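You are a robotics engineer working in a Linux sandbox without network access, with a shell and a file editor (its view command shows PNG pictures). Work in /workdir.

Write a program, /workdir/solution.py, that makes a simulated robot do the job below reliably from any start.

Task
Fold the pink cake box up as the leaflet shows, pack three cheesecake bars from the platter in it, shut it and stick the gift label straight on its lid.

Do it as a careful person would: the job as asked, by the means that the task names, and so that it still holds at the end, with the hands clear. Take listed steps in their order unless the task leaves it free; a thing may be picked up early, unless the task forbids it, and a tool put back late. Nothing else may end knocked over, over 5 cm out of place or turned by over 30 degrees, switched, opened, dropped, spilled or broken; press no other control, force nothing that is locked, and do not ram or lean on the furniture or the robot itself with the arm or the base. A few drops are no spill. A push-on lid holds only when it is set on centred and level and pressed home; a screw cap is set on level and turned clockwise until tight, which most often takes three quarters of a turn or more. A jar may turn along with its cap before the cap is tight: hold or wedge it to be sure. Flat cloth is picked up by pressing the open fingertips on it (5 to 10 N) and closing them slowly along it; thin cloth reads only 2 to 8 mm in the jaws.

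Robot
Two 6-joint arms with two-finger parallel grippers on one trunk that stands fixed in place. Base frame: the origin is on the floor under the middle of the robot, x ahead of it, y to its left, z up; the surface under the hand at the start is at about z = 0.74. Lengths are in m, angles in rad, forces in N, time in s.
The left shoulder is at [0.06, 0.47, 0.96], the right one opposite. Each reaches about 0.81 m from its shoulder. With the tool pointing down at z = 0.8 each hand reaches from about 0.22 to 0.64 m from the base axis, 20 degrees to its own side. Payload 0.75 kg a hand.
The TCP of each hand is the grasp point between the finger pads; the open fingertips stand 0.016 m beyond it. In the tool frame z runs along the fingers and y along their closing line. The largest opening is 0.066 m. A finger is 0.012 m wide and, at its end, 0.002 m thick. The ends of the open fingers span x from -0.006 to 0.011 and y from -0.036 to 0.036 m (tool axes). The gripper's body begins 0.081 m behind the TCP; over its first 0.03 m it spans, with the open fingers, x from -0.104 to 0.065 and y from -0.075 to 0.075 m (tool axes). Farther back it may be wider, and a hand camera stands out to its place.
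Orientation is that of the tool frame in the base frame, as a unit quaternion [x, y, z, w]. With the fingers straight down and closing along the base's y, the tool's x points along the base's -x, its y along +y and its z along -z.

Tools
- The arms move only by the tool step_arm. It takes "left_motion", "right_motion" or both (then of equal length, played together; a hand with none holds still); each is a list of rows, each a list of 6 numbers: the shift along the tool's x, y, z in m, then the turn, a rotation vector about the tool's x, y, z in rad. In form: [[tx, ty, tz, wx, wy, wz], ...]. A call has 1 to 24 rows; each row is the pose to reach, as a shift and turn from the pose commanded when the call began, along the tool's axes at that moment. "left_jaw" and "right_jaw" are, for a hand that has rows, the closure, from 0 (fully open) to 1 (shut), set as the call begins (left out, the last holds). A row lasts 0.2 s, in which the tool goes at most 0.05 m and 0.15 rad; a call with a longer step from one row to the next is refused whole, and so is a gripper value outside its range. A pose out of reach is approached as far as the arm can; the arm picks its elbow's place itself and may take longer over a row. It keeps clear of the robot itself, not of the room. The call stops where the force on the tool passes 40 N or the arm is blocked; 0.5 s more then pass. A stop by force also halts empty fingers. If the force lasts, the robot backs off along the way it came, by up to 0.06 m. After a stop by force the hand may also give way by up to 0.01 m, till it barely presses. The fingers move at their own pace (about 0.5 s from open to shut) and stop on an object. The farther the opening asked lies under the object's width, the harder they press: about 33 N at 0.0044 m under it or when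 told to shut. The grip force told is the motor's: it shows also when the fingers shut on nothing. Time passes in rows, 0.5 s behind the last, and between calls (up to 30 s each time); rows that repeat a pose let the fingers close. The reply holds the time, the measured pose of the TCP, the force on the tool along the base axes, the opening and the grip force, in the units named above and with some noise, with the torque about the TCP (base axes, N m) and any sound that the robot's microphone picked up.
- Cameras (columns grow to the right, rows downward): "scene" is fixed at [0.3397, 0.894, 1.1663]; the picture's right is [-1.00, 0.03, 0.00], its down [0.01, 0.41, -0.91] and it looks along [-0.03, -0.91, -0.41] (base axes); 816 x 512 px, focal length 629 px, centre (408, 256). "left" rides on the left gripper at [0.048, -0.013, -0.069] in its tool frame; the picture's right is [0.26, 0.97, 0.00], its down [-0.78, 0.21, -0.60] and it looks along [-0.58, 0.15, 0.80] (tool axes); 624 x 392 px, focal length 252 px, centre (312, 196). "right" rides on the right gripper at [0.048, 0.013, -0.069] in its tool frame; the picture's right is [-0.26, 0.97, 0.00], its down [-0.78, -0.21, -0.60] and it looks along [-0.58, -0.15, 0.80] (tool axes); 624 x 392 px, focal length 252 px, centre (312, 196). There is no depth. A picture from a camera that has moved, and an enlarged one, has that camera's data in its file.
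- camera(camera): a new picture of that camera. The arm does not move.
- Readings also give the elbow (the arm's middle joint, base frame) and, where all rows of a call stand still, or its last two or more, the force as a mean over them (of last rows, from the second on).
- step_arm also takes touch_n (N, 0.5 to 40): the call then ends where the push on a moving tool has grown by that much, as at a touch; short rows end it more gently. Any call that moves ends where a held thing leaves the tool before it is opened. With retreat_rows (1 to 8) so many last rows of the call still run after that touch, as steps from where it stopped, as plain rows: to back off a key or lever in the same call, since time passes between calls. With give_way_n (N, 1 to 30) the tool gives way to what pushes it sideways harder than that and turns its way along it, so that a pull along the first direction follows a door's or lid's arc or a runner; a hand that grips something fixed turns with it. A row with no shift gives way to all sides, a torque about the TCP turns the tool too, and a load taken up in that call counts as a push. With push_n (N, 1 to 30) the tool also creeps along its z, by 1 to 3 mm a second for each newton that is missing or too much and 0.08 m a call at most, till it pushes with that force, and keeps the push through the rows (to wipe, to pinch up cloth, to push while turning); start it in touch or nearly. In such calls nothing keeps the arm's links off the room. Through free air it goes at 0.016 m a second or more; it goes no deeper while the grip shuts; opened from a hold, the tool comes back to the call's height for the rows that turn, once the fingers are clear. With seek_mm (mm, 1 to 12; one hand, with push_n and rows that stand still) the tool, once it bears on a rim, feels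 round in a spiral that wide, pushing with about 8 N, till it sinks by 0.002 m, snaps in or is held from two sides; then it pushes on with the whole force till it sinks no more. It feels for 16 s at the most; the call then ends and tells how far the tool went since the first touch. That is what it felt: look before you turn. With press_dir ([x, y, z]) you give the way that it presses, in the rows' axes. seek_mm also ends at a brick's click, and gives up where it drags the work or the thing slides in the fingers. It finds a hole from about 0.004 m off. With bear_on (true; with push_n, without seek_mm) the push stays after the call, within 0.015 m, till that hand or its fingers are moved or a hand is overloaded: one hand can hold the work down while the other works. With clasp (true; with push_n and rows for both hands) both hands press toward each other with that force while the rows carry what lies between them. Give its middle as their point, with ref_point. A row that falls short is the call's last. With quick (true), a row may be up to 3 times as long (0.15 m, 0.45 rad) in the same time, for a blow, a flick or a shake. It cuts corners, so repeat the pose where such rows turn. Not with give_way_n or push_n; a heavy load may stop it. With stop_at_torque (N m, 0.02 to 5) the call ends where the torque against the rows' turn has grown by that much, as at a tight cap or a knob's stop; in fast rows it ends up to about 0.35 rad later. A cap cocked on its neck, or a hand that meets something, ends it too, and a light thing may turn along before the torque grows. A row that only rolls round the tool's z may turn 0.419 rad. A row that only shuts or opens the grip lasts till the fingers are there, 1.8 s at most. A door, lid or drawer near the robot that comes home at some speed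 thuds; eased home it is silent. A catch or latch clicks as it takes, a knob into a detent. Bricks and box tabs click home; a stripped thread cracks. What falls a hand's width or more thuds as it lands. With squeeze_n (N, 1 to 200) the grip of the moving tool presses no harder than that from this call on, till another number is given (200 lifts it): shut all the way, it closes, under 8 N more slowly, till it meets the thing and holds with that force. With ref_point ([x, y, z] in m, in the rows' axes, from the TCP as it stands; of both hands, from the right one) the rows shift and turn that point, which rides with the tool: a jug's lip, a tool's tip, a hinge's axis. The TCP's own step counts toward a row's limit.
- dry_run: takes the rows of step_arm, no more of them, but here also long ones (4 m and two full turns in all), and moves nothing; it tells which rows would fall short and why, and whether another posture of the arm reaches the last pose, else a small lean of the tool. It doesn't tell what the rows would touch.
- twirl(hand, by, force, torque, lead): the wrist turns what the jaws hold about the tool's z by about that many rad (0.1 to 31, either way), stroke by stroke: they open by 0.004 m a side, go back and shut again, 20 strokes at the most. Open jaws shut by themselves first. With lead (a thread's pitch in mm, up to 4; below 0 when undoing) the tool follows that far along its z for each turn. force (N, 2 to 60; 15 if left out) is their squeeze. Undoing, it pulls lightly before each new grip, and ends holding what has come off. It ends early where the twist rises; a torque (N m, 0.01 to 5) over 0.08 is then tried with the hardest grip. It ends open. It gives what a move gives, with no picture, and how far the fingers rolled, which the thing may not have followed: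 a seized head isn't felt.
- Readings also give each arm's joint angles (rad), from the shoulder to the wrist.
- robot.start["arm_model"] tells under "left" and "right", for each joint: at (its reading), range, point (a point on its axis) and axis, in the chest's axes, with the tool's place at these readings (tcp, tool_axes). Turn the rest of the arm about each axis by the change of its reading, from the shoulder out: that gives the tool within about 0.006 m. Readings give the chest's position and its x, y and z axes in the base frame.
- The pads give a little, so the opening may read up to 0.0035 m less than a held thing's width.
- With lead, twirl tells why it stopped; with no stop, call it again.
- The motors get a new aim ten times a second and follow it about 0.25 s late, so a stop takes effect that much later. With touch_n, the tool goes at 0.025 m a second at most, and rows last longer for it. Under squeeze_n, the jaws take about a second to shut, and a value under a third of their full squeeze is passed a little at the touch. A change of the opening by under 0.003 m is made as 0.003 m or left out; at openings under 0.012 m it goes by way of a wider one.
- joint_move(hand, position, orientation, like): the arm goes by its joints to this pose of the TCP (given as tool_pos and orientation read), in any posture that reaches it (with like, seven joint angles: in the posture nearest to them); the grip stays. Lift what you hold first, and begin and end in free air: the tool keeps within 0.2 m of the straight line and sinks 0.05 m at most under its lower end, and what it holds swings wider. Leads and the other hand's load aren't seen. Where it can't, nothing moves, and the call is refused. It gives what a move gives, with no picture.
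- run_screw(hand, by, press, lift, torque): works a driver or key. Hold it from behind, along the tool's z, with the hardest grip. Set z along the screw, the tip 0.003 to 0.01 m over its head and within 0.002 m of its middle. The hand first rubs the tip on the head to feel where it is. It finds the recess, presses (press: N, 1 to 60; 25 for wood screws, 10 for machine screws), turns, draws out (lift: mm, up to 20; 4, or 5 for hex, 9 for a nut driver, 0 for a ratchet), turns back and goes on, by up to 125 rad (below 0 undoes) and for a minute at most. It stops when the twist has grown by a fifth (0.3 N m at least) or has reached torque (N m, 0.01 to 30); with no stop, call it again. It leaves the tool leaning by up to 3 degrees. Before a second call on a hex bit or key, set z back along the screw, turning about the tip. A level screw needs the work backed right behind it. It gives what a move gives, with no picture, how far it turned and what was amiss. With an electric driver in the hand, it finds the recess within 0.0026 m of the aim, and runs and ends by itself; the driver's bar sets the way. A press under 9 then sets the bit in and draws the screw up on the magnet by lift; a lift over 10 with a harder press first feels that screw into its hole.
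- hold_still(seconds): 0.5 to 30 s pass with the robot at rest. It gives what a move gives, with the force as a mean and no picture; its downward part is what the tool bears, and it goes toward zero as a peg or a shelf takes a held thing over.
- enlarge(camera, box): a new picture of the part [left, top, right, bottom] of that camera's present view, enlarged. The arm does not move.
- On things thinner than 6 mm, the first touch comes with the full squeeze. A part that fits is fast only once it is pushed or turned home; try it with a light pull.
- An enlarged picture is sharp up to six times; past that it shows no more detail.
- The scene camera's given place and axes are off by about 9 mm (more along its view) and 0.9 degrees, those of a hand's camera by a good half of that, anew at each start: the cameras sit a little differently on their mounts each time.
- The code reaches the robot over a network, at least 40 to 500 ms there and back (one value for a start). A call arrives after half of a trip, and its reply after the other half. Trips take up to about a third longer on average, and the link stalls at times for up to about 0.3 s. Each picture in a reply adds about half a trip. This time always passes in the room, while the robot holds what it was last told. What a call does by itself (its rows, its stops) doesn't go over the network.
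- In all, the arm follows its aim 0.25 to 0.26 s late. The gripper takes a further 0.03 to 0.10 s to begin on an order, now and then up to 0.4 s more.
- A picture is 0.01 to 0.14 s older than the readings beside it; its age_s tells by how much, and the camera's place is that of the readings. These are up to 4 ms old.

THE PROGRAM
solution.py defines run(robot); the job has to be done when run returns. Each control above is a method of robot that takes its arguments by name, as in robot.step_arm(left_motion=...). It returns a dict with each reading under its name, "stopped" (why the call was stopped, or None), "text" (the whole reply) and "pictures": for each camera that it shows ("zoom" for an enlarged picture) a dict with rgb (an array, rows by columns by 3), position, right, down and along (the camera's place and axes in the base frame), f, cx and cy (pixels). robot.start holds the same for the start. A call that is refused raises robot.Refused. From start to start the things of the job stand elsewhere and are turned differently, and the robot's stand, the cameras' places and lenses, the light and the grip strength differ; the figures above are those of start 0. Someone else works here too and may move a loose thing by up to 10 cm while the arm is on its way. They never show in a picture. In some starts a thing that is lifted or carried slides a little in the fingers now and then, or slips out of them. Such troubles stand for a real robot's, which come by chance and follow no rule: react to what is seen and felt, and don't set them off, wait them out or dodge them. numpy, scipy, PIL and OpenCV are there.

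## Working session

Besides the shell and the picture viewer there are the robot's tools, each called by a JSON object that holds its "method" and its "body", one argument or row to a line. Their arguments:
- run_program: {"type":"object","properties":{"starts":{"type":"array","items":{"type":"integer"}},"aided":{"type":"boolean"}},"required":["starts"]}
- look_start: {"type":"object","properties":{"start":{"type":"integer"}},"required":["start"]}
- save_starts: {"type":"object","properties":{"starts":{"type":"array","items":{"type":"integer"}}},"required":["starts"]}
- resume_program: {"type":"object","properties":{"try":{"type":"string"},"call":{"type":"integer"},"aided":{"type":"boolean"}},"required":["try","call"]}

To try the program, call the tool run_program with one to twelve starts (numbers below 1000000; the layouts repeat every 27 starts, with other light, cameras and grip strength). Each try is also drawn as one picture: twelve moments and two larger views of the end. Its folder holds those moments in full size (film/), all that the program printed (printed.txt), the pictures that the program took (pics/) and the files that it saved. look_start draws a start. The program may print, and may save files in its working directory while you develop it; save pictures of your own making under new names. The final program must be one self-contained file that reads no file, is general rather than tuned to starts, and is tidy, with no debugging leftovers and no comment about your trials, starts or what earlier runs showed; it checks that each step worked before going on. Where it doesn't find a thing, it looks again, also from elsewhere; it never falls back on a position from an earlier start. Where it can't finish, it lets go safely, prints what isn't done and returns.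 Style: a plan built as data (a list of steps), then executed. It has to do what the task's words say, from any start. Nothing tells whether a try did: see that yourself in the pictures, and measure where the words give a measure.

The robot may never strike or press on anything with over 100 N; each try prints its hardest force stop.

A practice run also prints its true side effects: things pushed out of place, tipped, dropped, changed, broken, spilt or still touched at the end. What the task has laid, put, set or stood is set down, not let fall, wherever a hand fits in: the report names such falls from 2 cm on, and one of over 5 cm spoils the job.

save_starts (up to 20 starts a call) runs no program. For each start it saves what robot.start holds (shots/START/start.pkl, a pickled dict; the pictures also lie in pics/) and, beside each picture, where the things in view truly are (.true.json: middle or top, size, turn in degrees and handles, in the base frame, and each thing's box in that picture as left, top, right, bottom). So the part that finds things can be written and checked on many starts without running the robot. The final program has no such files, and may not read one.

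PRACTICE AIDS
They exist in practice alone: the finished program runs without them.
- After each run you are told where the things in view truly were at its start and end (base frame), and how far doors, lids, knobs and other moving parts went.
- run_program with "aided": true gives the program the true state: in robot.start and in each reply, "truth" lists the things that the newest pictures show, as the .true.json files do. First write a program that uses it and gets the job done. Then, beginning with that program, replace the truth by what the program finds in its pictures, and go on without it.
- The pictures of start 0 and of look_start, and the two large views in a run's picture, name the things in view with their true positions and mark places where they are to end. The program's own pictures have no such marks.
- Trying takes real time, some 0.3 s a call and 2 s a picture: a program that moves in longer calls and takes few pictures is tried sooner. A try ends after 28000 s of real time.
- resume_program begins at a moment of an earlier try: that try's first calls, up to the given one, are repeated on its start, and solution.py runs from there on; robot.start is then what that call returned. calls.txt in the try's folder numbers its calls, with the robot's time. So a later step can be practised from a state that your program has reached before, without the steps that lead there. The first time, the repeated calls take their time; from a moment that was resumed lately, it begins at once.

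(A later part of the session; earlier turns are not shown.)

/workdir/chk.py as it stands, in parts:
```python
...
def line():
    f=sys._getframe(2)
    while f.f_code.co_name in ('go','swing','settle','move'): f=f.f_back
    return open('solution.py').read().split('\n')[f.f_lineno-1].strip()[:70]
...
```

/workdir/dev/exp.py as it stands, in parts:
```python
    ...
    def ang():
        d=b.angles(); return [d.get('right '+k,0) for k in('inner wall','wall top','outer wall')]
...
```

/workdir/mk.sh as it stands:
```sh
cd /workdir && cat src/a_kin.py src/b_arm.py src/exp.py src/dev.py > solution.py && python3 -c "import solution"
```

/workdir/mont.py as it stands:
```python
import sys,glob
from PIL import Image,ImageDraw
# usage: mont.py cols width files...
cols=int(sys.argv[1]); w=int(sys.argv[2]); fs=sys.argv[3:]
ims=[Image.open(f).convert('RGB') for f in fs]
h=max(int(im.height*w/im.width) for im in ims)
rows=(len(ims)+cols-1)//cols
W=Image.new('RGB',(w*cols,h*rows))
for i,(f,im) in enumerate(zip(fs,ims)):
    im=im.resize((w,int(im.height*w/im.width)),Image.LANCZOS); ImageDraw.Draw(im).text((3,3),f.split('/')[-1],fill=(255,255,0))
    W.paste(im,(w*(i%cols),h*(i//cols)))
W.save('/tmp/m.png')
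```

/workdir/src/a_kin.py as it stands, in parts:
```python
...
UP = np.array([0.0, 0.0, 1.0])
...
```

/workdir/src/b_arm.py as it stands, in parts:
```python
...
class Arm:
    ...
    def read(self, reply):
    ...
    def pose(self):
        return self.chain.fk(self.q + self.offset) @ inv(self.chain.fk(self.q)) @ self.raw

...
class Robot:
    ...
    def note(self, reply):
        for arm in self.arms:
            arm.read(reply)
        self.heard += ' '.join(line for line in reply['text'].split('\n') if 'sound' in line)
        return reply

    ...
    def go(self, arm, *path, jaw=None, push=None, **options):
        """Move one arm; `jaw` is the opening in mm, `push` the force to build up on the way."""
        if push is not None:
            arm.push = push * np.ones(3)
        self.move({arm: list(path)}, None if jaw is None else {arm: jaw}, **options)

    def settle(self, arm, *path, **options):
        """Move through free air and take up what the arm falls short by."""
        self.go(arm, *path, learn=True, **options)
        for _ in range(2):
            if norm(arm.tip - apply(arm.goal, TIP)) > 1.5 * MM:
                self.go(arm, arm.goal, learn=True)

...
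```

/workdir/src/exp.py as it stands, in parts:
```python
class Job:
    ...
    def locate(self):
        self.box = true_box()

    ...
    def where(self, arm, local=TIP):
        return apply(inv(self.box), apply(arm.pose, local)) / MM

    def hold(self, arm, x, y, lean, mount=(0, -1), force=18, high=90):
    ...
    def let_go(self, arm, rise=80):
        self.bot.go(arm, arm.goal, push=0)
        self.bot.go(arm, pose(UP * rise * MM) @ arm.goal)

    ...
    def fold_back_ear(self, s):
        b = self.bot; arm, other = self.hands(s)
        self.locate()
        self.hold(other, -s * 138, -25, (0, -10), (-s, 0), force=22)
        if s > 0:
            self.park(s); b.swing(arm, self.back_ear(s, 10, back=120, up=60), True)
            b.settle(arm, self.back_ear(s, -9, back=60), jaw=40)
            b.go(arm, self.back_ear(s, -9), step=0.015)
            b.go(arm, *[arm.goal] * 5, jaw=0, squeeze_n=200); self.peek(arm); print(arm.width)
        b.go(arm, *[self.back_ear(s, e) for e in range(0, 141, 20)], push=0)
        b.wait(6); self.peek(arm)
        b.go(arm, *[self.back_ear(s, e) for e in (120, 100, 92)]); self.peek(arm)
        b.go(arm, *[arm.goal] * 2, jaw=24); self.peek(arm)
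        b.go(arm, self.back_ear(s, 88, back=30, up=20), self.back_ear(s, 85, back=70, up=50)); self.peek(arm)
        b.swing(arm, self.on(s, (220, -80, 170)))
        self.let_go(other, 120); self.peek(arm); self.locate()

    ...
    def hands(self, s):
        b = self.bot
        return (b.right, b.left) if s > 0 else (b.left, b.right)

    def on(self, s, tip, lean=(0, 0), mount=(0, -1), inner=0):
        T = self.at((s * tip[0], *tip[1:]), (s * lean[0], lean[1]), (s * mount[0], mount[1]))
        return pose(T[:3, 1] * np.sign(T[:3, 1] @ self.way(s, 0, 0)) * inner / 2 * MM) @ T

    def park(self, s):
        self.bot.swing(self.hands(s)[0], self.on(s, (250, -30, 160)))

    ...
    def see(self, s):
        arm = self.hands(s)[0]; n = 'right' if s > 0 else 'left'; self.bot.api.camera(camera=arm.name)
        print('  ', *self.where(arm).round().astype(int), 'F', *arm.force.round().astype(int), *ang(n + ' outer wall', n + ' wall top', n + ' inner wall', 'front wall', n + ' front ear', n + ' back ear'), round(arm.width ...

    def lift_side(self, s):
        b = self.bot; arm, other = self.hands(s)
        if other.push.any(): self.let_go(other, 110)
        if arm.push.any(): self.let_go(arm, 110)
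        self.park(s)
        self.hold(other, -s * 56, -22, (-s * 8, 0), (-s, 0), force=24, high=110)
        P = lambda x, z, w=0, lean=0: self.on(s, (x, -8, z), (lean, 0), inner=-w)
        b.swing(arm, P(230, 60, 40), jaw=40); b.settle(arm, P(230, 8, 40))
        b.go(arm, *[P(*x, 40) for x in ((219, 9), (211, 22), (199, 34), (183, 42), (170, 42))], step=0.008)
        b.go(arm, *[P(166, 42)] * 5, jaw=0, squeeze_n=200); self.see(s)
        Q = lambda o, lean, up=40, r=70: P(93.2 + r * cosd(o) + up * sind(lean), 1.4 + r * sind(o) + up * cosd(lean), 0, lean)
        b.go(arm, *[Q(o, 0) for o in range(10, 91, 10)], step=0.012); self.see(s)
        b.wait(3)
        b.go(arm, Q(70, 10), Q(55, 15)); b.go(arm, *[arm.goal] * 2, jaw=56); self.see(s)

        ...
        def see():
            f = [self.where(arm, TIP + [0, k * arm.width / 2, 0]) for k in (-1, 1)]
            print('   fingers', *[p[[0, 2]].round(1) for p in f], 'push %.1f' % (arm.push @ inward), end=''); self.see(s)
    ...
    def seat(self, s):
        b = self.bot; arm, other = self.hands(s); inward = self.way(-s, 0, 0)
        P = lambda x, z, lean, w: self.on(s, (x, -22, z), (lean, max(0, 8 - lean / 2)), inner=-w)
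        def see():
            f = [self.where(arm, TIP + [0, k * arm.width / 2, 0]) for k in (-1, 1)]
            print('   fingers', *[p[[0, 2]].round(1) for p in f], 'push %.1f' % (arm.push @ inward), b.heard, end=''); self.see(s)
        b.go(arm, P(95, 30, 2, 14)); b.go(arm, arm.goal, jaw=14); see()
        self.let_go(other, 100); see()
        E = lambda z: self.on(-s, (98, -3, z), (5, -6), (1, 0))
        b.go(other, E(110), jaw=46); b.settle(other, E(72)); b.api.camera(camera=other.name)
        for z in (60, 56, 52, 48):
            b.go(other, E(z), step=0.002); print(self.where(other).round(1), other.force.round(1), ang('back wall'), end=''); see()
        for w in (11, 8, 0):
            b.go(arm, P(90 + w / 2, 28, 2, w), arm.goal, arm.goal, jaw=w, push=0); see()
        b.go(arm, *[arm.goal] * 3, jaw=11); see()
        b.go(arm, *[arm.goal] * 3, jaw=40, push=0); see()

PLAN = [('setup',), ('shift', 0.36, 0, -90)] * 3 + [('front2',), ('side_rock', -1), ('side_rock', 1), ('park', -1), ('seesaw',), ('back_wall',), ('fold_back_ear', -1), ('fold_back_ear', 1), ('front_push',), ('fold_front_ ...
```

{"method": "resume_program", "body": {
  "try": "runs/055_start5",
  "call": 391,
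  "aided": true
}}

```text
start 5: the program ran to its end; ended at 675 s after 30 calls; force stops 0; side effects: cakebox right front ear is still touched; cakebox right back ear is still touched; cakebox left inner is still touched; picture: runs/056_start5/film.png
truly, at the start (base frame, m): pink cake box middle [0.286, 0.003, 0.741], turned -90.0 degrees; cheesecake bar middle [0.465, 0.371, 0.758], turned 20.0 degrees; pink cake box inside top [0.29, 0.003, 0.743], turned -90.0 degrees; cheesecake bar middle [0.493, 0.299, 0.758], turned 25.0 degrees; cheesecake bar middle [0.436, 0.444, 0.758], turned 24.0 degrees; gift label middle [0.562, -0.331, 0.815], turned -124.0 degrees; platter middle [0.465, 0.371, 0.743], turned 22.0 degrees; pink cake box right outer wall middle [0.287, -0.122, 0.741], turned to -0.0 degrees (shut 90.0, open 0.0); pink cake box right wall top middle [0.287, -0.157, 0.741], turned to 0.0 degrees (shut 90.0, open 0.0); pink cake box right front ear middle [0.2, -0.112, 0.741], turned to -0.0 degrees (shut 90.0, open 0.0); pink cake box front wall middle [0.199, 0.003, 0.741], turned to -0.0 degrees (shut 90.0, open 0.0); pink cake box right back ear middle [0.373, -0.111, 0.741], turned to 0.0 degrees (shut 90.0, open 0.0); pink cake box back wall middle [0.374, 0.004, 0.741], turned to -0.0 degrees (shut 90.0, open 0.0); pink cake box right inner wall middle [0.287, -0.191, 0.741], turned to 0.0 degrees (shut 90.0, open 0.0); pink cake box right lid wing middle [0.462, -0.101, 0.741], turned to 0.0 degrees (shut 90.0, open 0.0); pink cake box left outer wall middle [0.286, 0.128, 0.741], turned to -0.0 degrees (shut 90.0, open 0.0)
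truly, at the end (base frame, m): pink cake box middle [0.352, -0.001, 0.742], turned -85.0 degrees; pink cake box inside top [0.356, -0.001, 0.744], turned -85.0 degrees; gift label middle [0.562, -0.331, 0.815], turned -124.0 degrees; pink cake box left outer wall middle [0.344, 0.092, 0.775], turned to 88.4 degrees (shut 90.0, open 0.0); pink cake box left inner wall middle [0.346, 0.074, 0.781], turned to 91.8 degrees (shut 90.0, open 0.0); pink cake box left wall top middle [0.344, 0.09, 0.807], turned to 64.3 degrees (shut 90.0, open 0.0); pink cake box right back ear middle [0.396, -0.091, 0.775], turned to 84.6 degrees (shut 90.0, open 0.0); pink cake box right front ear middle [0.329, -0.102, 0.771], turned to 71.1 degrees (shut 90.0, open 0.0); pink cake box right outer wall middle [0.363, -0.126, 0.742], turned to 0.7 degrees (shut 90.0, open 0.0); pink cake box right lid wing middle [0.434, -0.101, 0.859], turned to 0.1 degrees (shut 90.0, open 0.0); pink cake box right wall top middle [0.366, -0.161, 0.742], turned to 1.0 degrees (shut 90.0, open 0.0); pink cake box front wall middle [0.297, -0.006, 0.773], turned to 91.4 degrees (shut 90.0, open 0.0); pink cake box right inner wall middle [0.368, -0.192, 0.754], turned to 22.1 degrees (shut 90.0, open 0.0); pink cake box back wall middle [0.413, 0.004, 0.774], turned to 82.4 degrees (shut 90.0, open 0.0); pink cake box left lid wing middle [0.416, 0.109, 0.86], turned to 0.2 degrees (shut 90.0, open 0.0); pink cake box lid middle [0.425, 0.004, 0.859], turned to -0.6 degrees (shut 90.0, open 0.0)
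truly, parts that move: pink cake box right outer wall turns from 90 (shut) to 0 (open) degrees: -0 at the start, -0 to 0.7 on the way, 0.7 at the end; pink cake box right wall top turns from 90 (shut) to 0 (open) degrees: 0 at the start, 0 to 1.1 on the way, 1 at the end; pink cake box right front ear turns from 90 (shut) to 0 (open) degrees: -0 at the start, -0 to 71.1 on the way, 71.1 at the end; pink cake box front wall turns from 90 (shut) to 0 (open) degrees: -0 at the start, -0 to 91.4 on the way, 91.4 at the end; pink cake box right back ear turns from 90 (shut) to 0 (open) degrees: 0 at the start, 0 to 84.6 on the way, 84.6 at the end; pink cake box back wall turns from 90 (shut) to 0 (open) degrees: -0 at the start, -0 to 82.4 on the way, 82.4 at the end; pink cake box right inner wall turns from 90 (shut) to 0 (open) degrees: 0 at the start, 0 to 22.1 on the way, 22.1 at the end; pink cake box right lid wing turns from 90 (shut) to 0 (open) degrees: 0 at the start, 0 to 0.1 on the way, 0.1 at the end
resume /workdir/ck/649.60_0.3314_0.3426.pkl /workdir/ck/649.60_0.3315_0.3426.pkl
   fingers [-94.3  29.3] [-79.8  29.9] push -2.7    -87 -24 30 F 0 -2 3 89.3 73.3 99.2 81.7 89.4 None 14.5
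   fingers [-96.4  27.2] [-82.1  27.7] push -2.7    -89 -22 27 F 1 -2 3 89.4 72.7 100.3 81.9 89.4 None 14.3
[98.3  0.3 61.2] [-0.4 -0.2  2.2] [82.1]   fingers [-97.4  26.9] [-83.1  27.3] push -2.7    -90 -22 27 F 0 -2 3 89.4 72.7 100.3 82.1 89.4 None 14.3
[98.1  0.6 59.9] [0.  0.2 3.4] [82.2]   fingers [-97.5  26.9] [-83.2  27.4] push -2.7    -90 -22 27 F 0 -3 3 89.4 72.7 100.3 82.6 89.4 None 14.3
[98.9  3.  57.9] [0.9 0.1 4. ] [82.2]   fingers [-97.6  26.8] [-83.3  27.3] push -2.7    -90 -22 27 F 0 -1 3 89.4 72.6 100.4 86.0 89.4 None 14.3
[98.5  4.3 54.8] [ 1.3 -0.1  5.6] [82.2]   fingers [-98.3  26.3] [-84.   26.8] push -2.7    -91 -22 27 F 1 -2 3 89.4 72.3 100.9 90.3 89.5 None 14.3
   fingers [-97.5  27.7] [-84.8  28. ] push 0.0    -91 -22 28 F -2 4 1 89.6 70.9 103.7 91.3 89.5 None 12.7
   fingers [-95.6  28. ] [-86.6  28.2] push 0.0    -91 -22 28 F -3 4 0 90.0 69.4 110.6 91.3 89.6 None 9.0
   fingers [-95.2  27.4] [-86.9  27.6] push 0.0    -91 -22 27 F -2 2 -1 90.0 69.3 110.7 91.3 89.6 None 8.3
   fingers [-94.4  28.3] [-83.6  28.6] push 0.0    -89 -23 28 F -1 3 2 89.8 69.5 108.0 91.3 89.5 None 10.8
   fingers [-107.5   28.3] [-67.5  29.5] push 0.0    -88 -22 29 F -2 0 0 88.4 64.3 92.0 91.4 89.4 None 40.0
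== call 421 t=675 next 21:end | BW=82 FW=91 LFE=89 LIW=92 LOW=88 LWT=64 RBE=85 RFE=71 RIW=22 | ([0.352, -0.001, 0.742], -85.0, 0)
```

```bash
cd /workdir; python3 - <<'E'
s=open('src/exp.py').read()
s=s.replace("""        for w in (11, 8, 0):""","""        b.go(other, E(75)); self.locate()
        E = lambda z: self.on(-s, (95, 0, z), (0, 3), (1, 0))
        b.settle(other, E(72))
        for z in (58, 54, 51):
            b.go(other, E(z), step=0.002); print(self.where(other).round(1), other.force.round(1), ang('back wall'), end=''); see()
        b.go(arm, P(97, 22, 2, 14), step=0.002); see()
        for w in (11, 8, 0):""").replace("P(90 + w / 2, 28, 2, w)","P(90 + w / 2, 16, 2, w)")
open('src/exp.py','w').write(s)
E
sh mk.sh; python3 chk.py | tail -2; python3 mont.py 2 800 $(ls runs/056_start5/pics/*right.png | head -1) runs/056_start5/film/11*.png
```

```text
roll [-1]
seat [-1]
```

View /tmp/m.png

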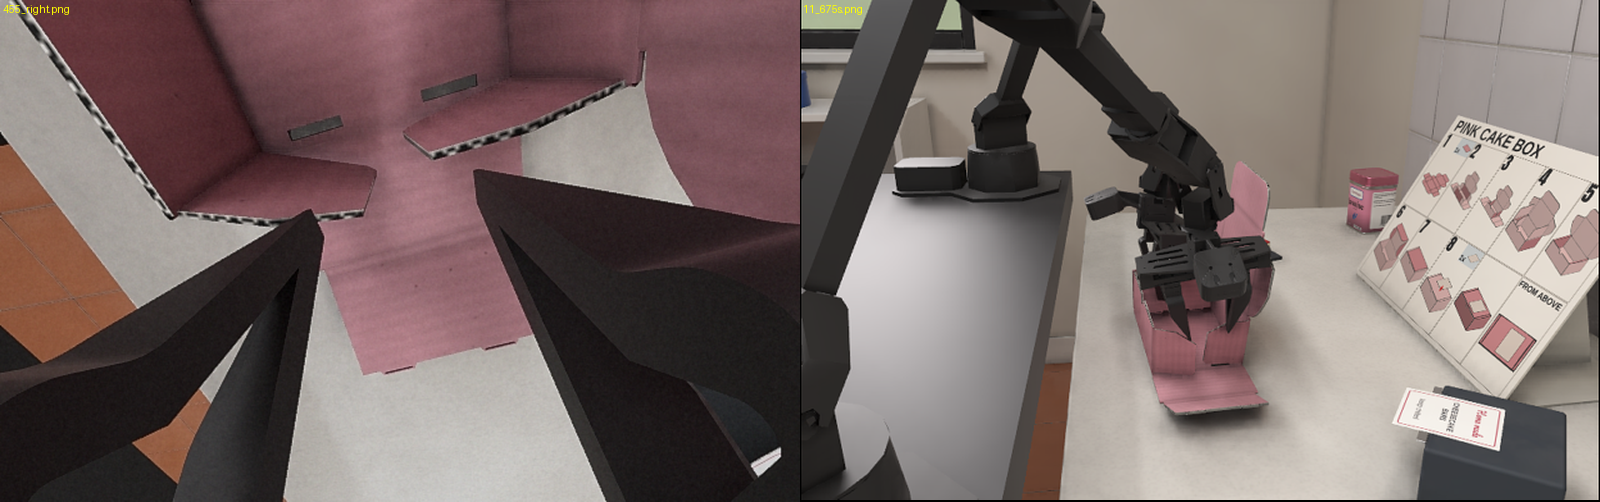

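{"method": "resume_program", "body": {
  "try": "runs/055_start5",
  "call": 391,
  "aided": true
}}

```text
start 5: the program ran to its end; ended at 687 s after 42 calls; force stops 0; side effects: cakebox right back ear is still touched; cakebox left inner is still touched; cakebox right dust is still touched; picture: runs/057_start5/film.png
truly, at the start (base frame, m): pink cake box middle [0.286, 0.003, 0.741], turned -90.0 degrees; cheesecake bar middle [0.465, 0.371, 0.758], turned 20.0 degrees; pink cake box inside top [0.29, 0.003, 0.743], turned -90.0 degrees; cheesecake bar middle [0.493, 0.299, 0.758], turned 25.0 degrees; cheesecake bar middle [0.436, 0.444, 0.758], turned 24.0 degrees; gift label middle [0.562, -0.331, 0.815], turned -124.0 degrees; platter middle [0.465, 0.371, 0.743], turned 22.0 degrees; pink cake box right outer wall middle [0.287, -0.122, 0.741], turned to -0.0 degrees (shut 90.0, open 0.0); pink cake box right wall top middle [0.287, -0.157, 0.741], turned to 0.0 degrees (shut 90.0, open 0.0); pink cake box right front ear middle [0.2, -0.112, 0.741], turned to -0.0 degrees (shut 90.0, open 0.0); pink cake box front wall middle [0.199, 0.003, 0.741], turned to -0.0 degrees (shut 90.0, open 0.0); pink cake box right back ear middle [0.373, -0.111, 0.741], turned to 0.0 degrees (shut 90.0, open 0.0); pink cake box back wall middle [0.374, 0.004, 0.741], turned to -0.0 degrees (shut 90.0, open 0.0); pink cake box right inner wall middle [0.287, -0.191, 0.741], turned to 0.0 degrees (shut 90.0, open 0.0); pink cake box right lid wing middle [0.462, -0.101, 0.741], turned to 0.0 degrees (shut 90.0, open 0.0); pink cake box left outer wall middle [0.286, 0.128, 0.741], turned to -0.0 degrees (shut 90.0, open 0.0)
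truly, at the end (base frame, m): pink cake box middle [0.356, 0.006, 0.742], turned -84.0 degrees; pink cake box inside top [0.36, 0.006, 0.743], turned -84.0 degrees; cheesecake bar middle [0.436, 0.444, 0.758], turned 24.0 degrees; gift label middle [0.562, -0.331, 0.815], turned -124.0 degrees; pink cake box left outer wall middle [0.345, 0.099, 0.773], turned to 89.7 degrees (shut 90.0, open 0.0); pink cake box left inner wall middle [0.346, 0.091, 0.776], turned to 106.7 degrees (shut 90.0, open 0.0); pink cake box left wall top middle [0.346, 0.096, 0.806], turned to 69.5 degrees (shut 90.0, open 0.0); pink cake box right front ear middle [0.334, -0.098, 0.771], turned to 63.1 degrees (shut 90.0, open 0.0); pink cake box right back ear middle [0.399, -0.081, 0.773], turned to 86.2 degrees (shut 90.0, open 0.0); pink cake box left back ear middle [0.379, 0.099, 0.773], turned to 89.5 degrees (shut 90.0, open 0.0); pink cake box right outer wall middle [0.37, -0.118, 0.742], turned to 0.1 degrees (shut 90.0, open 0.0); pink cake box right lid wing middle [0.437, -0.091, 0.859], turned to -0.8 degrees (shut 90.0, open 0.0); pink cake box right wall top middle [0.374, -0.153, 0.742], turned to 0.9 degrees (shut 90.0, open 0.0); pink cake box front wall middle [0.3, 0.0, 0.773], turned to 91.3 degrees (shut 90.0, open 0.0); pink cake box right inner wall middle [0.377, -0.184, 0.754], turned to 22.1 degrees (shut 90.0, open 0.0); pink cake box back wall middle [0.414, 0.013, 0.773], turned to 87.2 degrees (shut 90.0, open 0.0)
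truly, parts that move: pink cake box right outer wall turns from 90 (shut) to 0 (open) degrees: -0 at the start, -0 to 0.4 on the way, 0.1 at the end; pink cake box right wall top turns from 90 (shut) to 0 (open) degrees: 0 at the start, 0 to 1.1 on the way, 0.9 at the end; pink cake box right front ear turns from 90 (shut) to 0 (open) degrees: -0 at the start, -0 to 69 on the way, 63.1 at the end; pink cake box front wall turns from 90 (shut) to 0 (open) degrees: -0 at the start, -0 to 91.3 on the way, 91.3 at the end; pink cake box right back ear turns from 90 (shut) to 0 (open) degrees: 0 at the start, 0 to 88.1 on the way, 86.2 at the end; pink cake box back wall turns from 90 (shut) to 0 (open) degrees: -0 at the start, -0 to 87.2 on the way, 87.2 at the end; pink cake box right inner wall turns from 90 (shut) to 0 (open) degrees: 0 at the start, 0 to 22.1 on the way, 22.1 at the end; pink cake box right lid wing turns from 90 (shut) to 0 (open) degrees: 0 at the start, -0.8 to 0.1 on the way, -0.8 at the end
resume /workdir/ck/649.60_0.3314_0.3426.pkl /workdir/ck/649.60_0.3315_0.3426.pkl
   fingers [-94.3  29.3] [-79.8  29.8] push -2.7    -87 -24 30 F 0 -2 3 89.3 73.3 99.3 81.7 None None 14.5
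   fingers [-99.6  26.5] [-84.6  26.9] push -2.7    -92 -22 27 F 0 0 2 89.3 70.8 101.2 82.1 None None 15.0
[98.4 -2.1 61.6] [-0.4  0.8  2.8] [82.2]   fingers [-99.   26.2] [-85.7  26.5] push -2.7    -92 -21 26 F -1 -1 4 89.5 71.4 102.7 82.2 None None 13.3
[98.9 -0.3 60.3] [-0.2  0.3  3.9] [82.2]   fingers [-99.   26.2] [-85.7  26.5] push -2.7    -92 -21 26 F 0 -1 4 89.5 71.4 102.8 84.2 None None 13.3
[99.6  1.9 58.3] [1.1 0.4 4.7] [82.2]   fingers [-99.1  26.1] [-85.8  26.4] push -2.7    -92 -21 26 F 0 -1 4 89.5 71.3 102.9 87.3 None None 13.3
[100.1   3.7  55.6] [-0.3 -1.6  9.4] [82.3]   fingers [-99.1  26.1] [-86.1  26.4] push -2.7    -93 -21 26 F 0 -1 3 89.6 70.9 103.6 91.3 None None 13.0
[94.7  1.1 60.1] [-0.5 -1.2  4.2] [82.1]   fingers [-93.6  25.8] [-80.7  26.1] push -2.7    -87 -20 26 F 0 0 4 89.6 70.9 103.6 91.3 None None 13.0
[92.5  0.5 59.5] [-1.8  0.3  7.5] [82.8]   fingers [-93.7  25.8] [-80.7  26.1] push -2.7    -87 -20 26 F 0 1 4 89.6 70.9 103.7 91.3 None None 13.0
[90.6  0.1 58.6] [-0.8 -0.8  8.9] [84.1]   fingers [-93.7  25.8] [-80.7  26.1] push -2.7    -87 -20 26 F 0 0 3 89.6 70.9 103.7 91.3 None None 13.0
   fingers [-94.   22.5] [-80.7  23.1] push -2.7    -87 -20 23 F 2 -7 4 89.6 70.9 103.7 91.3 None None 13.3
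   fingers [-94.3  22.3] [-82.1  22.9] push 0.0    -88 -21 23 F 3 -5 -1 89.7 69.7 106.1 91.3 None None 12.2
   fingers [-94.   22.4] [-84.8  22.8] push 0.0    -89 -21 23 F 1 -2 -1 90.0 69.6 110.5 91.3 None None 9.3
   fingers [-93.8  22.4] [-85.5  22.8] push 0.0    -90 -21 23 F 2 -2 0 90.0 69.8 110.3 91.3 None None 8.4
   fingers [-95.6  22.9] [-84.2  23.3] push 0.0    -90 -21 23 F 2 -2 1 89.8 69.5 107.8 91.3 None None 11.5
   fingers [-110.7   22.5] [-70.3  24. ] push 0.0    -91 -21 23 F 0 -1 -1 89.7 69.5 106.9 91.3 None None 40.4
== call 433 t=687 next 21:end | BW=87 FW=91 LIW=107 LOW=90 LWT=70 L=-8 RBE=86 RFE=63 RIW=22 | ([0.356, 0.006, 0.742], -84.0, 0)
```

```bash
cd /workdir; ls pics dev; ls runs/001*/pics runs/002*/pics runs/003*/pics runs/004*/pics | grep -i "zoom.*png" | head -20; grep -l -i "click" runs/*/printed.txt runs/*/calls.txt; for r in 040 041 042 043 044; do echo $r; tail -8 runs/${r}_start5/printed.txt | cut -c1-150; done
```

```text
dev:
arm.py
ba.py
cal.py
exp.py
exp1.py
exp2.py
exp3.py
fr.py
fr2.py
fr3.py
fr4.py
fr5.py
kin.py
outl.py
plot.py
post.py
rect.py

pics:
001_zoom.png
002_zoom.png
003_zoom.png
004_zoom.png
005_zoom.png
003_zoom.png
007_zoom.png
010_zoom.png
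040
   -88 -7 29 F -8 8 35 [90.4, 60.1, 119.5, 81.2, 81.2] 0.0079
   -93 -12 4 F -5 4 4 [90.3, 55.6, 119.5, 81.3, 81.3] 0.0236
   -88 -10 5 F -1 0 0 [90.4, 57.9, 121.6, 81.3, 81.4] 0.0081
   -88 -10 5 F 0 0 0 [90.4, 58.5, 121.0, 81.3, 81.4] 0.0081
   -88 -10 5 F -2 1 22 [90.4, 59.1, 120.4, 81.4, 81.5] 0.0081
   -88 -9 5 F -1 0 20 [90.4, 60.1, 119.5, 81.4, 81.5] 0.0081
   -92 -7 6 F 0 -1 -2 [90.2, 57.0, 118.4, 81.4, 81.5] 0.0241
== call 374 t=622 next 20:end | BW=82 FW=81 LBE=90 LFE=90 LIW=118 LOW=90 LWT=57 RBE=82 RFE=60 | ([0.376, 0.003, 0.741], -92.0, 0)
041
    b.swing(arm, P(89, 100), jaw=30); b.settle(arm, P(89, 76)); b.go(arm, P(89, 15))
                                                                ~~~~^^^^^^^^^^^^^^^^
  File "solution.py", line 258, in go
    self.move({arm: list(path)}, None if jaw is None else {arm: jaw}, **options)
    ~~~~~~~~~^^^^^^^^^^^^^^^^^^^^^^^^^^^^^^^^^^^^^^^^^^^^^^^^^^^^^^^^^^^^^^^^^^^
  File "solution.py", line 246, in move
    raise Trouble(f'a move fell short: {reply["stopped"] or "out of reach"}')
<run_path>.Trouble: a move fell short: stopped in row 3 (left hand): the force on the tool passed its limit at 50 N (the readings are from after the s
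042
    b.go(arm, *[P(*x, w) for x in p], jaw=w, step=0.01); see()
    ~~~~^^^^^^^^^^^^^^^^^^^^^^^^^^^^^^^^^^^^^^^^^^^^^^^
  File "solution.py", line 258, in go
    self.move({arm: list(path)}, None if jaw is None else {arm: jaw}, **options)
    ~~~~~~~~~^^^^^^^^^^^^^^^^^^^^^^^^^^^^^^^^^^^^^^^^^^^^^^^^^^^^^^^^^^^^^^^^^^^
  File "solution.py", line 246, in move
    raise Trouble(f'a move fell short: {reply["stopped"] or "out of reach"}')
<run_path>.Trouble: a move fell short: stopped in row 2 (left hand): the force on the tool passed its limit at 45 N (the readings are from after the s
043
   -86 14 13 F -2 1 1 90.4 54.0 120.7 81.4 15.4
   -86 14 9 F -2 -1 2 90.4 54.4 120.3 81.4 15.4
   -85 15 7 F -2 1 4 90.3 54.0 119.6 81.4 15.1
   -85 15 7 F -3 2 5 90.4 54.9 120.2 81.4 13.5
   -85 15 7 F -4 3 15 90.3 55.4 119.8 81.4 13.5
   -85 16 7 F -3 3 22 90.3 55.4 119.8 81.4 13.3
   -85 16 7 F -4 3 30 90.3 55.4 119.8 81.4 13.3
== call 399 t=650 next 21:end | BW=82 FW=81 LBE=90 LFE=90 LIW=120 LOW=90 LWT=55 RBE=82 RFE=60 | ([0.376, 0.003, 0.741], -92.0, 0)
044
   -106 -4 64 F -6 22 16 32.6 13.8 100.3 79.2 16.9
   -119 -4 57 F 0 10 6 17.7 11.3 107.1 79.2 9.7
   -131 -4 43 F 2 4 13 -0.1 0.7 123.4 79.2 4.6
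   -122 -3 34 F -2 -1 30 -0.1 -1.0 138.8 79.3 8.3
   -121 -3 33 F -1 -1 30 -0.1 -1.2 140.0 79.3 8.5
   -133 -4 44 F 0 1 0 5.6 1.1 103.5 79.3 30.0
   -110 -16 114 F 0 0 -1 None None 82.0 79.3 29.8
== call 339 t=582 next 18:end | BW=80 FW=79 LBE=81 LFE=80 LIW=82 RBE=82 RFE=73 | ([0.375, 0.001, 0.741], -92.0, 0)ls: cannot access 'runs/001*/pics': No such file or directory
```

```bash
cd /workdir; python3 - <<'E'
s=open('src/exp.py').read()
a=s.index("        b.go(arm, P(95, 30, 2, 14))"); b=s.index("PLAN =")
s=s[:a]+'''        for w in (10.5, 9.3, 8.3, 7.5):
            b.go(arm, P(95, 42, 2, 22), jaw=22, push=0)
            b.go(arm, P(94.6, 42, 2, w)); b.go(arm, arm.goal, arm.goal, jaw=w, squeeze_n=200); see()
            for z in (32, 22):
                try: b.go(arm, P(94.6, z, 2, w), step=0.002)
                except Trouble as e: print(e)
                see()
            b.go(arm, arm.pose, arm.pose, jaw=22); see()

'''+s[b:]
open('src/exp.py','w').write(s)
E
sh mk.sh; python3 chk.py | tail -2
```

```text
roll [-1]
seat [-1]
```

{"method": "resume_program", "body": {
  "try": "runs/055_start5",
  "call": 391,
  "aided": true
}}

```text
start 5: the program ran to its end; ended at 686 s after 41 calls; force stops 0; side effects: cakebox is still touched; picture: runs/058_start5/film.png
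truly, at the start (base frame, m): pink cake box middle [0.286, 0.003, 0.741], turned -90.0 degrees; cheesecake bar middle [0.465, 0.371, 0.758], turned 20.0 degrees; pink cake box inside top [0.29, 0.003, 0.743], turned -90.0 degrees; cheesecake bar middle [0.493, 0.299, 0.758], turned 25.0 degrees; cheesecake bar middle [0.436, 0.444, 0.758], turned 24.0 degrees; gift label middle [0.562, -0.331, 0.815], turned -124.0 degrees; platter middle [0.465, 0.371, 0.743], turned 22.0 degrees; pink cake box right outer wall middle [0.287, -0.122, 0.741], turned to -0.0 degrees (shut 90.0, open 0.0); pink cake box right wall top middle [0.287, -0.157, 0.741], turned to 0.0 degrees (shut 90.0, open 0.0); pink cake box right front ear middle [0.2, -0.112, 0.741], turned to -0.0 degrees (shut 90.0, open 0.0); pink cake box front wall middle [0.199, 0.003, 0.741], turned to -0.0 degrees (shut 90.0, open 0.0); pink cake box right back ear middle [0.373, -0.111, 0.741], turned to 0.0 degrees (shut 90.0, open 0.0); pink cake box back wall middle [0.374, 0.004, 0.741], turned to -0.0 degrees (shut 90.0, open 0.0); pink cake box right inner wall middle [0.287, -0.191, 0.741], turned to 0.0 degrees (shut 90.0, open 0.0); pink cake box right lid wing middle [0.462, -0.101, 0.741], turned to 0.0 degrees (shut 90.0, open 0.0); pink cake box left outer wall middle [0.286, 0.128, 0.741], turned to -0.0 degrees (shut 90.0, open 0.0)
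truly, at the end (base frame, m): pink cake box middle [0.355, -0.001, 0.741], turned -83.0 degrees; pink cake box inside top [0.359, -0.001, 0.743], turned -83.0 degrees; gift label middle [0.562, -0.331, 0.815], turned -124.0 degrees; pink cake box left inner wall middle [0.345, 0.084, 0.775], turned to 106.1 degrees (shut 90.0, open 0.0); pink cake box left outer wall middle [0.344, 0.091, 0.773], turned to 90.0 degrees (shut 90.0, open 0.0); pink cake box left wall top middle [0.344, 0.088, 0.806], turned to 73.0 degrees (shut 90.0, open 0.0); pink cake box right front ear middle [0.331, -0.104, 0.774], turned to 68.2 degrees (shut 90.0, open 0.0); pink cake box right back ear middle [0.402, -0.09, 0.775], turned to 82.1 degrees (shut 90.0, open 0.0); pink cake box right outer wall middle [0.371, -0.125, 0.742], turned to 0.3 degrees (shut 90.0, open 0.0); pink cake box front wall middle [0.295, -0.009, 0.772], turned to 82.8 degrees (shut 90.0, open 0.0); pink cake box right wall top middle [0.375, -0.16, 0.742], turned to 1.0 degrees (shut 90.0, open 0.0); pink cake box back wall middle [0.416, 0.006, 0.773], turned to 82.8 degrees (shut 90.0, open 0.0); pink cake box left lid wing middle [0.414, 0.112, 0.859], turned to 0.2 degrees (shut 90.0, open 0.0); pink cake box right inner wall middle [0.379, -0.191, 0.754], turned to 22.1 degrees (shut 90.0, open 0.0); pink cake box right lid wing middle [0.44, -0.097, 0.859], turned to 0.1 degrees (shut 90.0, open 0.0); pink cake box lid middle [0.427, 0.008, 0.858], turned to -0.7 degrees (shut 90.0, open 0.0)
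truly, parts that move: pink cake box right outer wall turns from 90 (shut) to 0 (open) degrees: -0 at the start, -0 to 0.4 on the way, 0.3 at the end; pink cake box right wall top turns from 90 (shut) to 0 (open) degrees: 0 at the start, 0 to 1.1 on the way, 1 at the end; pink cake box right front ear turns from 90 (shut) to 0 (open) degrees: -0 at the start, -0 to 68.2 on the way, 68.2 at the end; pink cake box front wall turns from 90 (shut) to 0 (open) degrees: -0 at the start, -0 to 82.8 on the way, 82.8 at the end; pink cake box right back ear turns from 90 (shut) to 0 (open) degrees: 0 at the start, 0 to 82.1 on the way, 82.1 at the end; pink cake box back wall turns from 90 (shut) to 0 (open) degrees: -0 at the start, -0 to 82.8 on the way, 82.8 at the end; pink cake box right inner wall turns from 90 (shut) to 0 (open) degrees: 0 at the start, 0 to 22.1 on the way, 22.1 at the end; pink cake box right lid wing turns from 90 (shut) to 0 (open) degrees: 0 at the start, 0 to 0.1 on the way, 0.1 at the end
resume /workdir/ck/649.60_0.3314_0.3426.pkl /workdir/ck/649.60_0.3315_0.3426.pkl
   fingers [-93.9  41.2] [-81.7  41.7] push 0.0    -88 -24 41 F 1 -3 1 89.4 72.5 100.6 81.7 None None 12.2
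   fingers [-93.8  38.3] [-81.6  38.9] push 0.0    -88 -24 39 F -2 4 14 89.4 72.3 100.9 82.0 None None 12.2
   fingers [-93.4  33.4] [-80.5  34. ] push 0.0    -87 -23 34 F -4 6 20 89.8 71.5 101.8 82.2 None None 12.9
   fingers [-99.7  29.9] [-76.8  30.9] push 0.0    -88 -25 30 F 1 -2 -1 89.1 72.5 95.3 82.2 None None 22.9
   fingers [-93.9  40.3] [-82.5  40.8] push 0.0    -88 -25 41 F 1 -4 1 89.4 71.6 102.4 82.3 None None 11.4
   fingers [-92.8  40.2] [-81.6  40.7] push 0.0    -87 -25 40 F -4 4 17 90.6 69.5 104.7 82.3 None None 11.2
   fingers [-92.9  35.3] [-81.1  35.9] push 0.0    -87 -24 36 F -5 7 21 90.6 69.4 104.8 82.3 None None 11.8
   fingers [-98.   31.7] [-76.   32.8] push 0.0    -87 -26 32 F 2 -4 -2 89.0 70.1 95.8 82.4 None None 22.1
   fingers [-93.7  39.6] [-83.4  40. ] push 0.0    -89 -26 40 F 1 -4 1 89.7 69.6 107.0 82.6 None None 10.3
   fingers [-93.2  39.4] [-83.7  39.8] push 0.0    -88 -26 40 F -4 5 15 90.3 68.7 110.0 82.6 None None 9.5
   fingers [-93.1  31.5] [-83.2  31.9] push 0.0    -88 -25 32 F -4 5 18 90.3 68.7 110.1 82.6 None None 9.9
   fingers [-100.3   26.5] [-78.7  27.3] push 0.0    -89 -27 27 F 1 -2 -2 89.3 70.4 101.0 82.6 None None 21.7
   fingers [-93.5  40.5] [-84.4  40.8] push 0.0    -89 -26 41 F 1 -3 0 89.9 69.3 109.4 82.6 None None 9.2
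   fingers [-93.   40.4] [-84.1  40.8] push 0.0    -89 -26 41 F -4 5 18 90.4 70.0 110.1 82.6 90.0 None 8.9
   fingers [-92.9  36.2] [-83.7  36.6] push 0.0    -88 -25 36 F -7 10 25 90.4 72.8 107.3 82.6 None None 9.2
   fingers [-101.5   32.6] [-79.4  33.3] push 0.0    -90 -26 33 F 0 -1 -1 90.1 73.0 106.1 82.7 None None 22.1
== call 432 t=686 next 21:end | BW=83 FW=83 LIW=106 LOW=90 LWT=73 RBE=82 RFE=68 RIW=22 | ([0.355, -0.001, 0.741], -83.0, 0)
```

```bash
cd /workdir; python3 - <<'E'
s=open('src/exp.py').read()
s=s.replace("PLAN =",'''    def press_top(self, s):
        b = self.bot; arm, other = self.hands(s)
        b.go(arm, pose(UP * 0.06) @ arm.goal); self.see(s)
        P = lambda z: self.on(s, (89, -12, z), (2, 7))
        b.go(arm, P(85), jaw=0); b.settle(arm, P(75)); b.go(arm, P(68)); self.see(s)
        for f in (8, 16, 24, 30):
            b.go(arm, P(67), P(67), push=-f * UP); print(b.heard, end=''); self.see(s)
        self.let_go(arm, 40); self.see(s)

PLAN =''').replace("('seat', -1)]","('seat', -1), ('press_top', -1)]")
open('src/exp.py','w').write(s)
E
sh mk.sh; python3 chk.py | tail -2
```

```text
seat [-1]
press_top [-1]
```

{"method": "resume_program", "body": {
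  "try": "runs/058_start5",
  "call": 432,
  "aided": true
}}

```text
start 5: the program ran to its end; ended at 700 s after 18 calls; force stops 0; side effects: cakebox is still touched; cakebox right front ear is still touched; picture: runs/059_start5/film.png
truly, at the start (base frame, m): pink cake box middle [0.286, 0.003, 0.741], turned -90.0 degrees; cheesecake bar middle [0.465, 0.371, 0.758], turned 20.0 degrees; pink cake box inside top [0.29, 0.003, 0.743], turned -90.0 degrees; cheesecake bar middle [0.493, 0.299, 0.758], turned 25.0 degrees; cheesecake bar middle [0.436, 0.444, 0.758], turned 24.0 degrees; gift label middle [0.562, -0.331, 0.815], turned -124.0 degrees; platter middle [0.465, 0.371, 0.743], turned 22.0 degrees; pink cake box right outer wall middle [0.287, -0.122, 0.741], turned to -0.0 degrees (shut 90.0, open 0.0); pink cake box right wall top middle [0.287, -0.157, 0.741], turned to 0.0 degrees (shut 90.0, open 0.0); pink cake box right front ear middle [0.2, -0.112, 0.741], turned to -0.0 degrees (shut 90.0, open 0.0); pink cake box front wall middle [0.199, 0.003, 0.741], turned to -0.0 degrees (shut 90.0, open 0.0); pink cake box right back ear middle [0.373, -0.111, 0.741], turned to 0.0 degrees (shut 90.0, open 0.0); pink cake box back wall middle [0.374, 0.004, 0.741], turned to -0.0 degrees (shut 90.0, open 0.0); pink cake box right inner wall middle [0.287, -0.191, 0.741], turned to 0.0 degrees (shut 90.0, open 0.0); pink cake box right lid wing middle [0.462, -0.101, 0.741], turned to 0.0 degrees (shut 90.0, open 0.0); pink cake box left outer wall middle [0.286, 0.128, 0.741], turned to -0.0 degrees (shut 90.0, open 0.0)
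truly, at the end (base frame, m): pink cake box middle [0.355, -0.001, 0.741], turned -83.0 degrees; pink cake box inside top [0.359, -0.001, 0.743], turned -83.0 degrees; cheesecake bar middle [0.493, 0.299, 0.758], turned 25.0 degrees; gift label middle [0.562, -0.331, 0.815], turned -124.0 degrees; pink cake box right front ear middle [0.333, -0.104, 0.773], turned to 68.0 degrees (shut 90.0, open 0.0); pink cake box left wall top middle [0.344, 0.088, 0.804], turned to 93.1 degrees (shut 90.0, open 0.0); pink cake box right back ear middle [0.399, -0.09, 0.773], turned to 82.1 degrees (shut 90.0, open 0.0); pink cake box right outer wall middle [0.371, -0.125, 0.742], turned to 0.3 degrees (shut 90.0, open 0.0); pink cake box front wall middle [0.298, -0.008, 0.773], turned to 87.8 degrees (shut 90.0, open 0.0); pink cake box left lid wing middle [0.404, 0.111, 0.86], turned to 0.2 degrees (shut 90.0, open 0.0); pink cake box left outer wall middle [0.344, 0.092, 0.773], turned to 89.6 degrees (shut 90.0, open 0.0); pink cake box left inner wall middle [0.345, 0.084, 0.773], turned to 86.3 degrees (shut 90.0, open 0.0); pink cake box right wall top middle [0.375, -0.16, 0.742], turned to 1.0 degrees (shut 90.0, open 0.0); pink cake box back wall middle [0.413, 0.006, 0.773], turned to 87.9 degrees (shut 90.0, open 0.0); pink cake box lid middle [0.417, 0.006, 0.859], turned to -0.9 degrees (shut 90.0, open 0.0); pink cake box right inner wall middle [0.379, -0.191, 0.754], turned to 22.1 degrees (shut 90.0, open 0.0)
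truly, parts that move: pink cake box right outer wall turns from 90 (shut) to 0 (open) degrees: -0 at the start, -0 to 0.4 on the way, 0.3 at the end; pink cake box right wall top turns from 90 (shut) to 0 (open) degrees: 0 at the start, 0 to 1.1 on the way, 1 at the end; pink cake box right front ear turns from 90 (shut) to 0 (open) degrees: -0 at the start, -0 to 68.2 on the way, 68 at the end; pink cake box front wall turns from 90 (shut) to 0 (open) degrees: -0 at the start, -0 to 87.8 on the way, 87.8 at the end; pink cake box right back ear turns from 90 (shut) to 0 (open) degrees: 0 at the start, 0 to 82.1 on the way, 82.1 at the end; pink cake box back wall turns from 90 (shut) to 0 (open) degrees: -0 at the start, -0 to 87.9 on the way, 87.9 at the end; pink cake box right inner wall turns from 90 (shut) to 0 (open) degrees: 0 at the start, 0 to 22.1 on the way, 22.1 at the end; pink cake box right lid wing turns from 90 (shut) to 0 (open) degrees: 0 at the start, 0 to 0.1 on the way, 0.1 at the end
resume /workdir/ck/686.10_0.3286_0.3426.pkl /workdir/ck/686.10_0.3288_0.3426.pkl
   -89 -25 94 F -1 0 -1 89.9 73.0 106.1 82.8 89.5 None 22.1
   -89 -12 69 F 0 1 3 89.8 74.2 104.9 82.8 None None 0.0
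   -89 -11 68 F 0 2 14 89.7 78.5 100.7 83.0 None None 0.0
   TEXT 441 step_arm ['heard: click, click']
   -89 -11 68 F 0 1 20 89.6 82.8 96.8 86.9 None None 0.0
   -88 -11 68 F 1 -1 27 90.2 88.4 92.1 87.5 None None 0.0
   -89 -12 67 F 2 -1 31 89.6 93.6 86.8 87.5 None None 0.0
   -90 -11 105 F 1 -1 -1 89.6 93.1 86.3 87.7 None None 0.0
== call 450 t=700 next 22:end | BW=88 FW=88 LIW=86 LOW=90 LWT=93 RBE=82 RFE=68 RIW=22 | ([0.355, -0.001, 0.741], -83.0, 0)
```

```bash
cd /workdir; python3 - <<'E'
s=open('src/exp.py').read()
a=s.index("        for w in (10.5, 9.3, 8.3, 7.5):"); b=s.index("    def press_top")
s=s[:a]+'''        b.go(arm, P(90.3, 30, 2, 0), push=0); b.go(arm, arm.goal, arm.goal, jaw=7.2, squeeze_n=200); see()
        for z in (22, 14, 8):
            b.go(arm, P(90.3, z, 2, 0), step=0.002); see()
        b.go(arm, P(90.3, 20, 2, 0), jaw=26); see()

'''+s[b:]
s=s.replace("self.hold(other, -s * 56, -22, (-s * 8, 0), (-s, 0), force=24, high=110)","self.hold(other, -s * 45, -22, (-s * 4, 0), (-s, 0), force=24, high=110)")
s=s.replace("for f in (8, 16, 24, 30):","for f in (12, 24):")
s=s.replace("('press_top', -1)]","('press_top', -1), ('lift_side', 1), ('crease_top', 1), ('roll', 1), ('seat', 1), ('press_top', 1)]")
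s=s.replace("        self.park(s)\n        self.hold(other, -s * 45","        self.park(s); self.locate()\n        self.hold(other, -s * 45")
open('src/exp.py','w').write(s)
s=open('src/b_arm.py').read()
s=s.replace("if 'sound' in line","if line.startswith('heard')")
open('src/b_arm.py','w').write(s)
E
sh mk.sh; python3 chk.py | tail -12
```

```text
fold_front_ear [-1]
fold_front_ear [1]
lift_side [-1]
crease_top [-1]
roll [-1]
seat [-1]
press_top [-1]
lift_side [1]
crease_top [1]
roll [1]
seat [1]
press_top [1]
```

{"method": "resume_program", "body": {
  "try": "runs/052_start5",
  "call": 306,
  "aided": true
}}

```text
start 5: the program crashed; ended at 648 s after 79 calls; force stops 0; side effects: cakebox is still touched; cakebox left side is still touched; cakebox left inner is still touched; picture: runs/060_start5/film.png
truly, at the start (base frame, m): pink cake box middle [0.286, 0.003, 0.741], turned -90.0 degrees; cheesecake bar middle [0.465, 0.371, 0.758], turned 20.0 degrees; pink cake box inside top [0.29, 0.003, 0.743], turned -90.0 degrees; cheesecake bar middle [0.493, 0.299, 0.758], turned 25.0 degrees; cheesecake bar middle [0.436, 0.444, 0.758], turned 24.0 degrees; gift label middle [0.562, -0.331, 0.815], turned -124.0 degrees; platter middle [0.465, 0.371, 0.743], turned 22.0 degrees; pink cake box right outer wall middle [0.287, -0.122, 0.741], turned to -0.0 degrees (shut 90.0, open 0.0); pink cake box right wall top middle [0.287, -0.157, 0.741], turned to 0.0 degrees (shut 90.0, open 0.0); pink cake box right front ear middle [0.2, -0.112, 0.741], turned to -0.0 degrees (shut 90.0, open 0.0); pink cake box front wall middle [0.199, 0.003, 0.741], turned to -0.0 degrees (shut 90.0, open 0.0); pink cake box right back ear middle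 [0.373, -0.111, 0.741], turned to 0.0 degrees (shut 90.0, open 0.0); pink cake box back wall middle [0.374, 0.004, 0.741], turned to -0.0 degrees (shut 90.0, open 0.0); pink cake box right inner wall middle [0.287, -0.191, 0.741], turned to 0.0 degrees (shut 90.0, open 0.0); pink cake box right lid wing middle [0.462, -0.101, 0.741], turned to 0.0 degrees (shut 90.0, open 0.0); pink cake box left outer wall middle [0.286, 0.128, 0.741], turned to -0.0 degrees (shut 90.0, open 0.0)
truly, at the end (base frame, m): pink cake box middle [0.356, 0.0, 0.741], turned -83.0 degrees; cheesecake bar middle [0.465, 0.371, 0.758], turned 20.0 degrees; pink cake box inside top [0.36, 0.001, 0.743], turned -83.0 degrees; cheesecake bar middle [0.436, 0.444, 0.758], turned 24.0 degrees; gift label middle [0.562, -0.331, 0.815], turned -124.0 degrees; pink cake box left wall top middle [0.344, 0.091, 0.806], turned to 72.9 degrees (shut 90.0, open 0.0); pink cake box left inner wall middle [0.346, 0.074, 0.779], turned to 82.8 degrees (shut 90.0, open 0.0); pink cake box left outer wall middle [0.344, 0.093, 0.773], turned to 88.6 degrees (shut 90.0, open 0.0); pink cake box right front ear middle [0.331, -0.099, 0.775], turned to 76.6 degrees (shut 90.0, open 0.0); pink cake box front wall middle [0.295, -0.008, 0.772], turned to 81.3 degrees (shut 90.0, open 0.0); pink cake box right back ear middle [0.404, -0.088, 0.775], turned to 82.1 degrees (shut 90.0, open 0.0); pink cake box right outer wall middle [0.371, -0.124, 0.742], turned to 0.4 degrees (shut 90.0, open 0.0); pink cake box back wall middle [0.417, 0.008, 0.773], turned to 81.3 degrees (shut 90.0, open 0.0); pink cake box right wall top middle [0.376, -0.158, 0.742], turned to 1.1 degrees (shut 90.0, open 0.0); pink cake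 box left lid wing middle [0.417, 0.114, 0.858], turned to 0.2 degrees (shut 90.0, open 0.0); pink cake box right inner wall middle [0.38, -0.19, 0.754], turned to 22.1 degrees (shut 90.0, open 0.0)
truly, parts that move: pink cake box right outer wall turns from 90 (shut) to 0 (open) degrees: -0 at the start, -2.4 to 0.4 on the way, 0.4 at the end; pink cake box right wall top turns from 90 (shut) to 0 (open) degrees: 0 at the start, -0.6 to 1.5 on the way, 1.1 at the end; pink cake box right front ear turns from 90 (shut) to 0 (open) degrees: -0 at the start, -32.9 to 130 on the way, 76.6 at the end; pink cake box front wall turns from 90 (shut) to 0 (open) degrees: -0 at the start, -0 to 149.7 on the way, 81.3 at the end; pink cake box right back ear turns from 90 (shut) to 0 (open) degrees: 0 at the start, -21.6 to 140.1 on the way, 82.1 at the end; pink cake box back wall turns from 90 (shut) to 0 (open) degrees: -0 at the start, -0 to 93.6 on the way, 81.3 at the end; pink cake box right inner wall turns from 90 (shut) to 0 (open) degrees: 0 at the start, 0 to 22.2 on the way, 22.1 at the end; pink cake box right lid wing turns from 90 (shut) to 0 (open) degrees: 0 at the start, 0 to 0.1 on the way, 0.1 at the end
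=610 next 19:roll | BW=81 FW=82 LBE=81 LFE=80 LIW=23 LOW=44 LWT=49 RBE=82 RFE=77 RIW=22 | ([0.356, 0.0, 0.741], -83.0, 0)
   fingers [-127.2   42.6] [-73.4  77.7] push 2.0   -100 -23 60 F -2 3 1 63.9 60.4 40.3 81.0 83.3 83.3 64.2
   fingers [-113.4   44.2] [-59.4  79.1] push 2.0   -86 -23 62 F -1 3 1 65.5 60.4 41.5 81.0 83.8 83.7 64.3
   fingers [-111.7   46.6] [-70.4  75.3] push 2.0   -91 -24 61 F 1 -2 -1 68.8 59.6 41.2 80.8 84.5 84.5 50.3
   fingers [-97.7  48.1] [-56.4  77.2] push 3.7   -77 -23 63 F -1 2 0 86.4 50.0 34.0 80.8 88.7 88.7 50.5
   fingers [-96.5  48.3] [-51.4  70.7] push 3.7   -74 -23 60 F 0 3 2 86.8 56.6 37.7 80.8 88.8 88.8 50.4
   fingers [-96.7  45.6] [-48.9  61.3] push 2.4   -73 -23 53 F 0 2 2 86.8 63.4 42.5 80.8 88.8 88.8 50.3
   fingers [-97.5  41.3] [-48.   50.4] push 2.4   -73 -22 46 F -1 2 1 85.3 68.1 51.5 80.8 88.4 88.4 50.3
   fingers [-95.3  40.5] [-54.9  41.9] push 2.4   -75 -23 41 F 0 2 3 88.2 72.2 60.7 81.0 89.1 89.1 40.4
   fingers [-95.   37.7] [-64.7  38.9] push 2.4   -80 -25 38 F 1 -2 0 88.2 73.4 72.0 81.1 89.1 89.1 30.4
   TEXT 385 step_arm ['stopped in row 1 (left hand): the held thing left the tool; the commanded pose is now the measured one']
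Traceback (most recent call last):
  File "solution.py", line 603, in run
    getattr(job, name)(*args)
    ~~~~~~~~~~~~~~~~~~^^^^^^^
  File "solution.py", line 526, in roll
    b.go(arm, P(X - 1, z, 2, w)); b.insist(arm, arm.goal, arm.goal, jaw=w, along=inward); see()
                                  ~~~~~~~~^^^^^^^^^^^^^^^^^^^^^^^^^^^^^^^^^^^^^^^^^^^^^^
  File "solution.py", line 276, in insist
    self.go(arm, arm.goal, push=arm.push + along * (np.clip(force + 0.8 * short / give, -most, most) - force))
    ~~~~~~~^^^^^^^^^^^^^^^^^^^^^^^^^^^^^^^^^^^^^^^^^^^^^^^^^^^^^^^^^^^^^^^^^^^^^^^^^^^^^^^^^^^^^^^^^^^^^^^^^^^
  File "solution.py", line 258, in go
    self.move({arm: list(path)}, None if jaw is None else {arm: jaw}, **options)
    ~~~~~~~~~^^^^^^^^^^^^^^^^^^^^^^^^^^^^^^^^^^^^^^^^^^^^^^^^^^^^^^^^^^^^^^^^^^^
  File "solution.py", line 246, in move
    raise Trouble(f'a move fell short: {reply["stopped"] or "out of reach"}')
<run_path>.Trouble: a move fell short: stopped in row 1 (left hand): the held thing left the tool; the commanded pose is now the measured one
```

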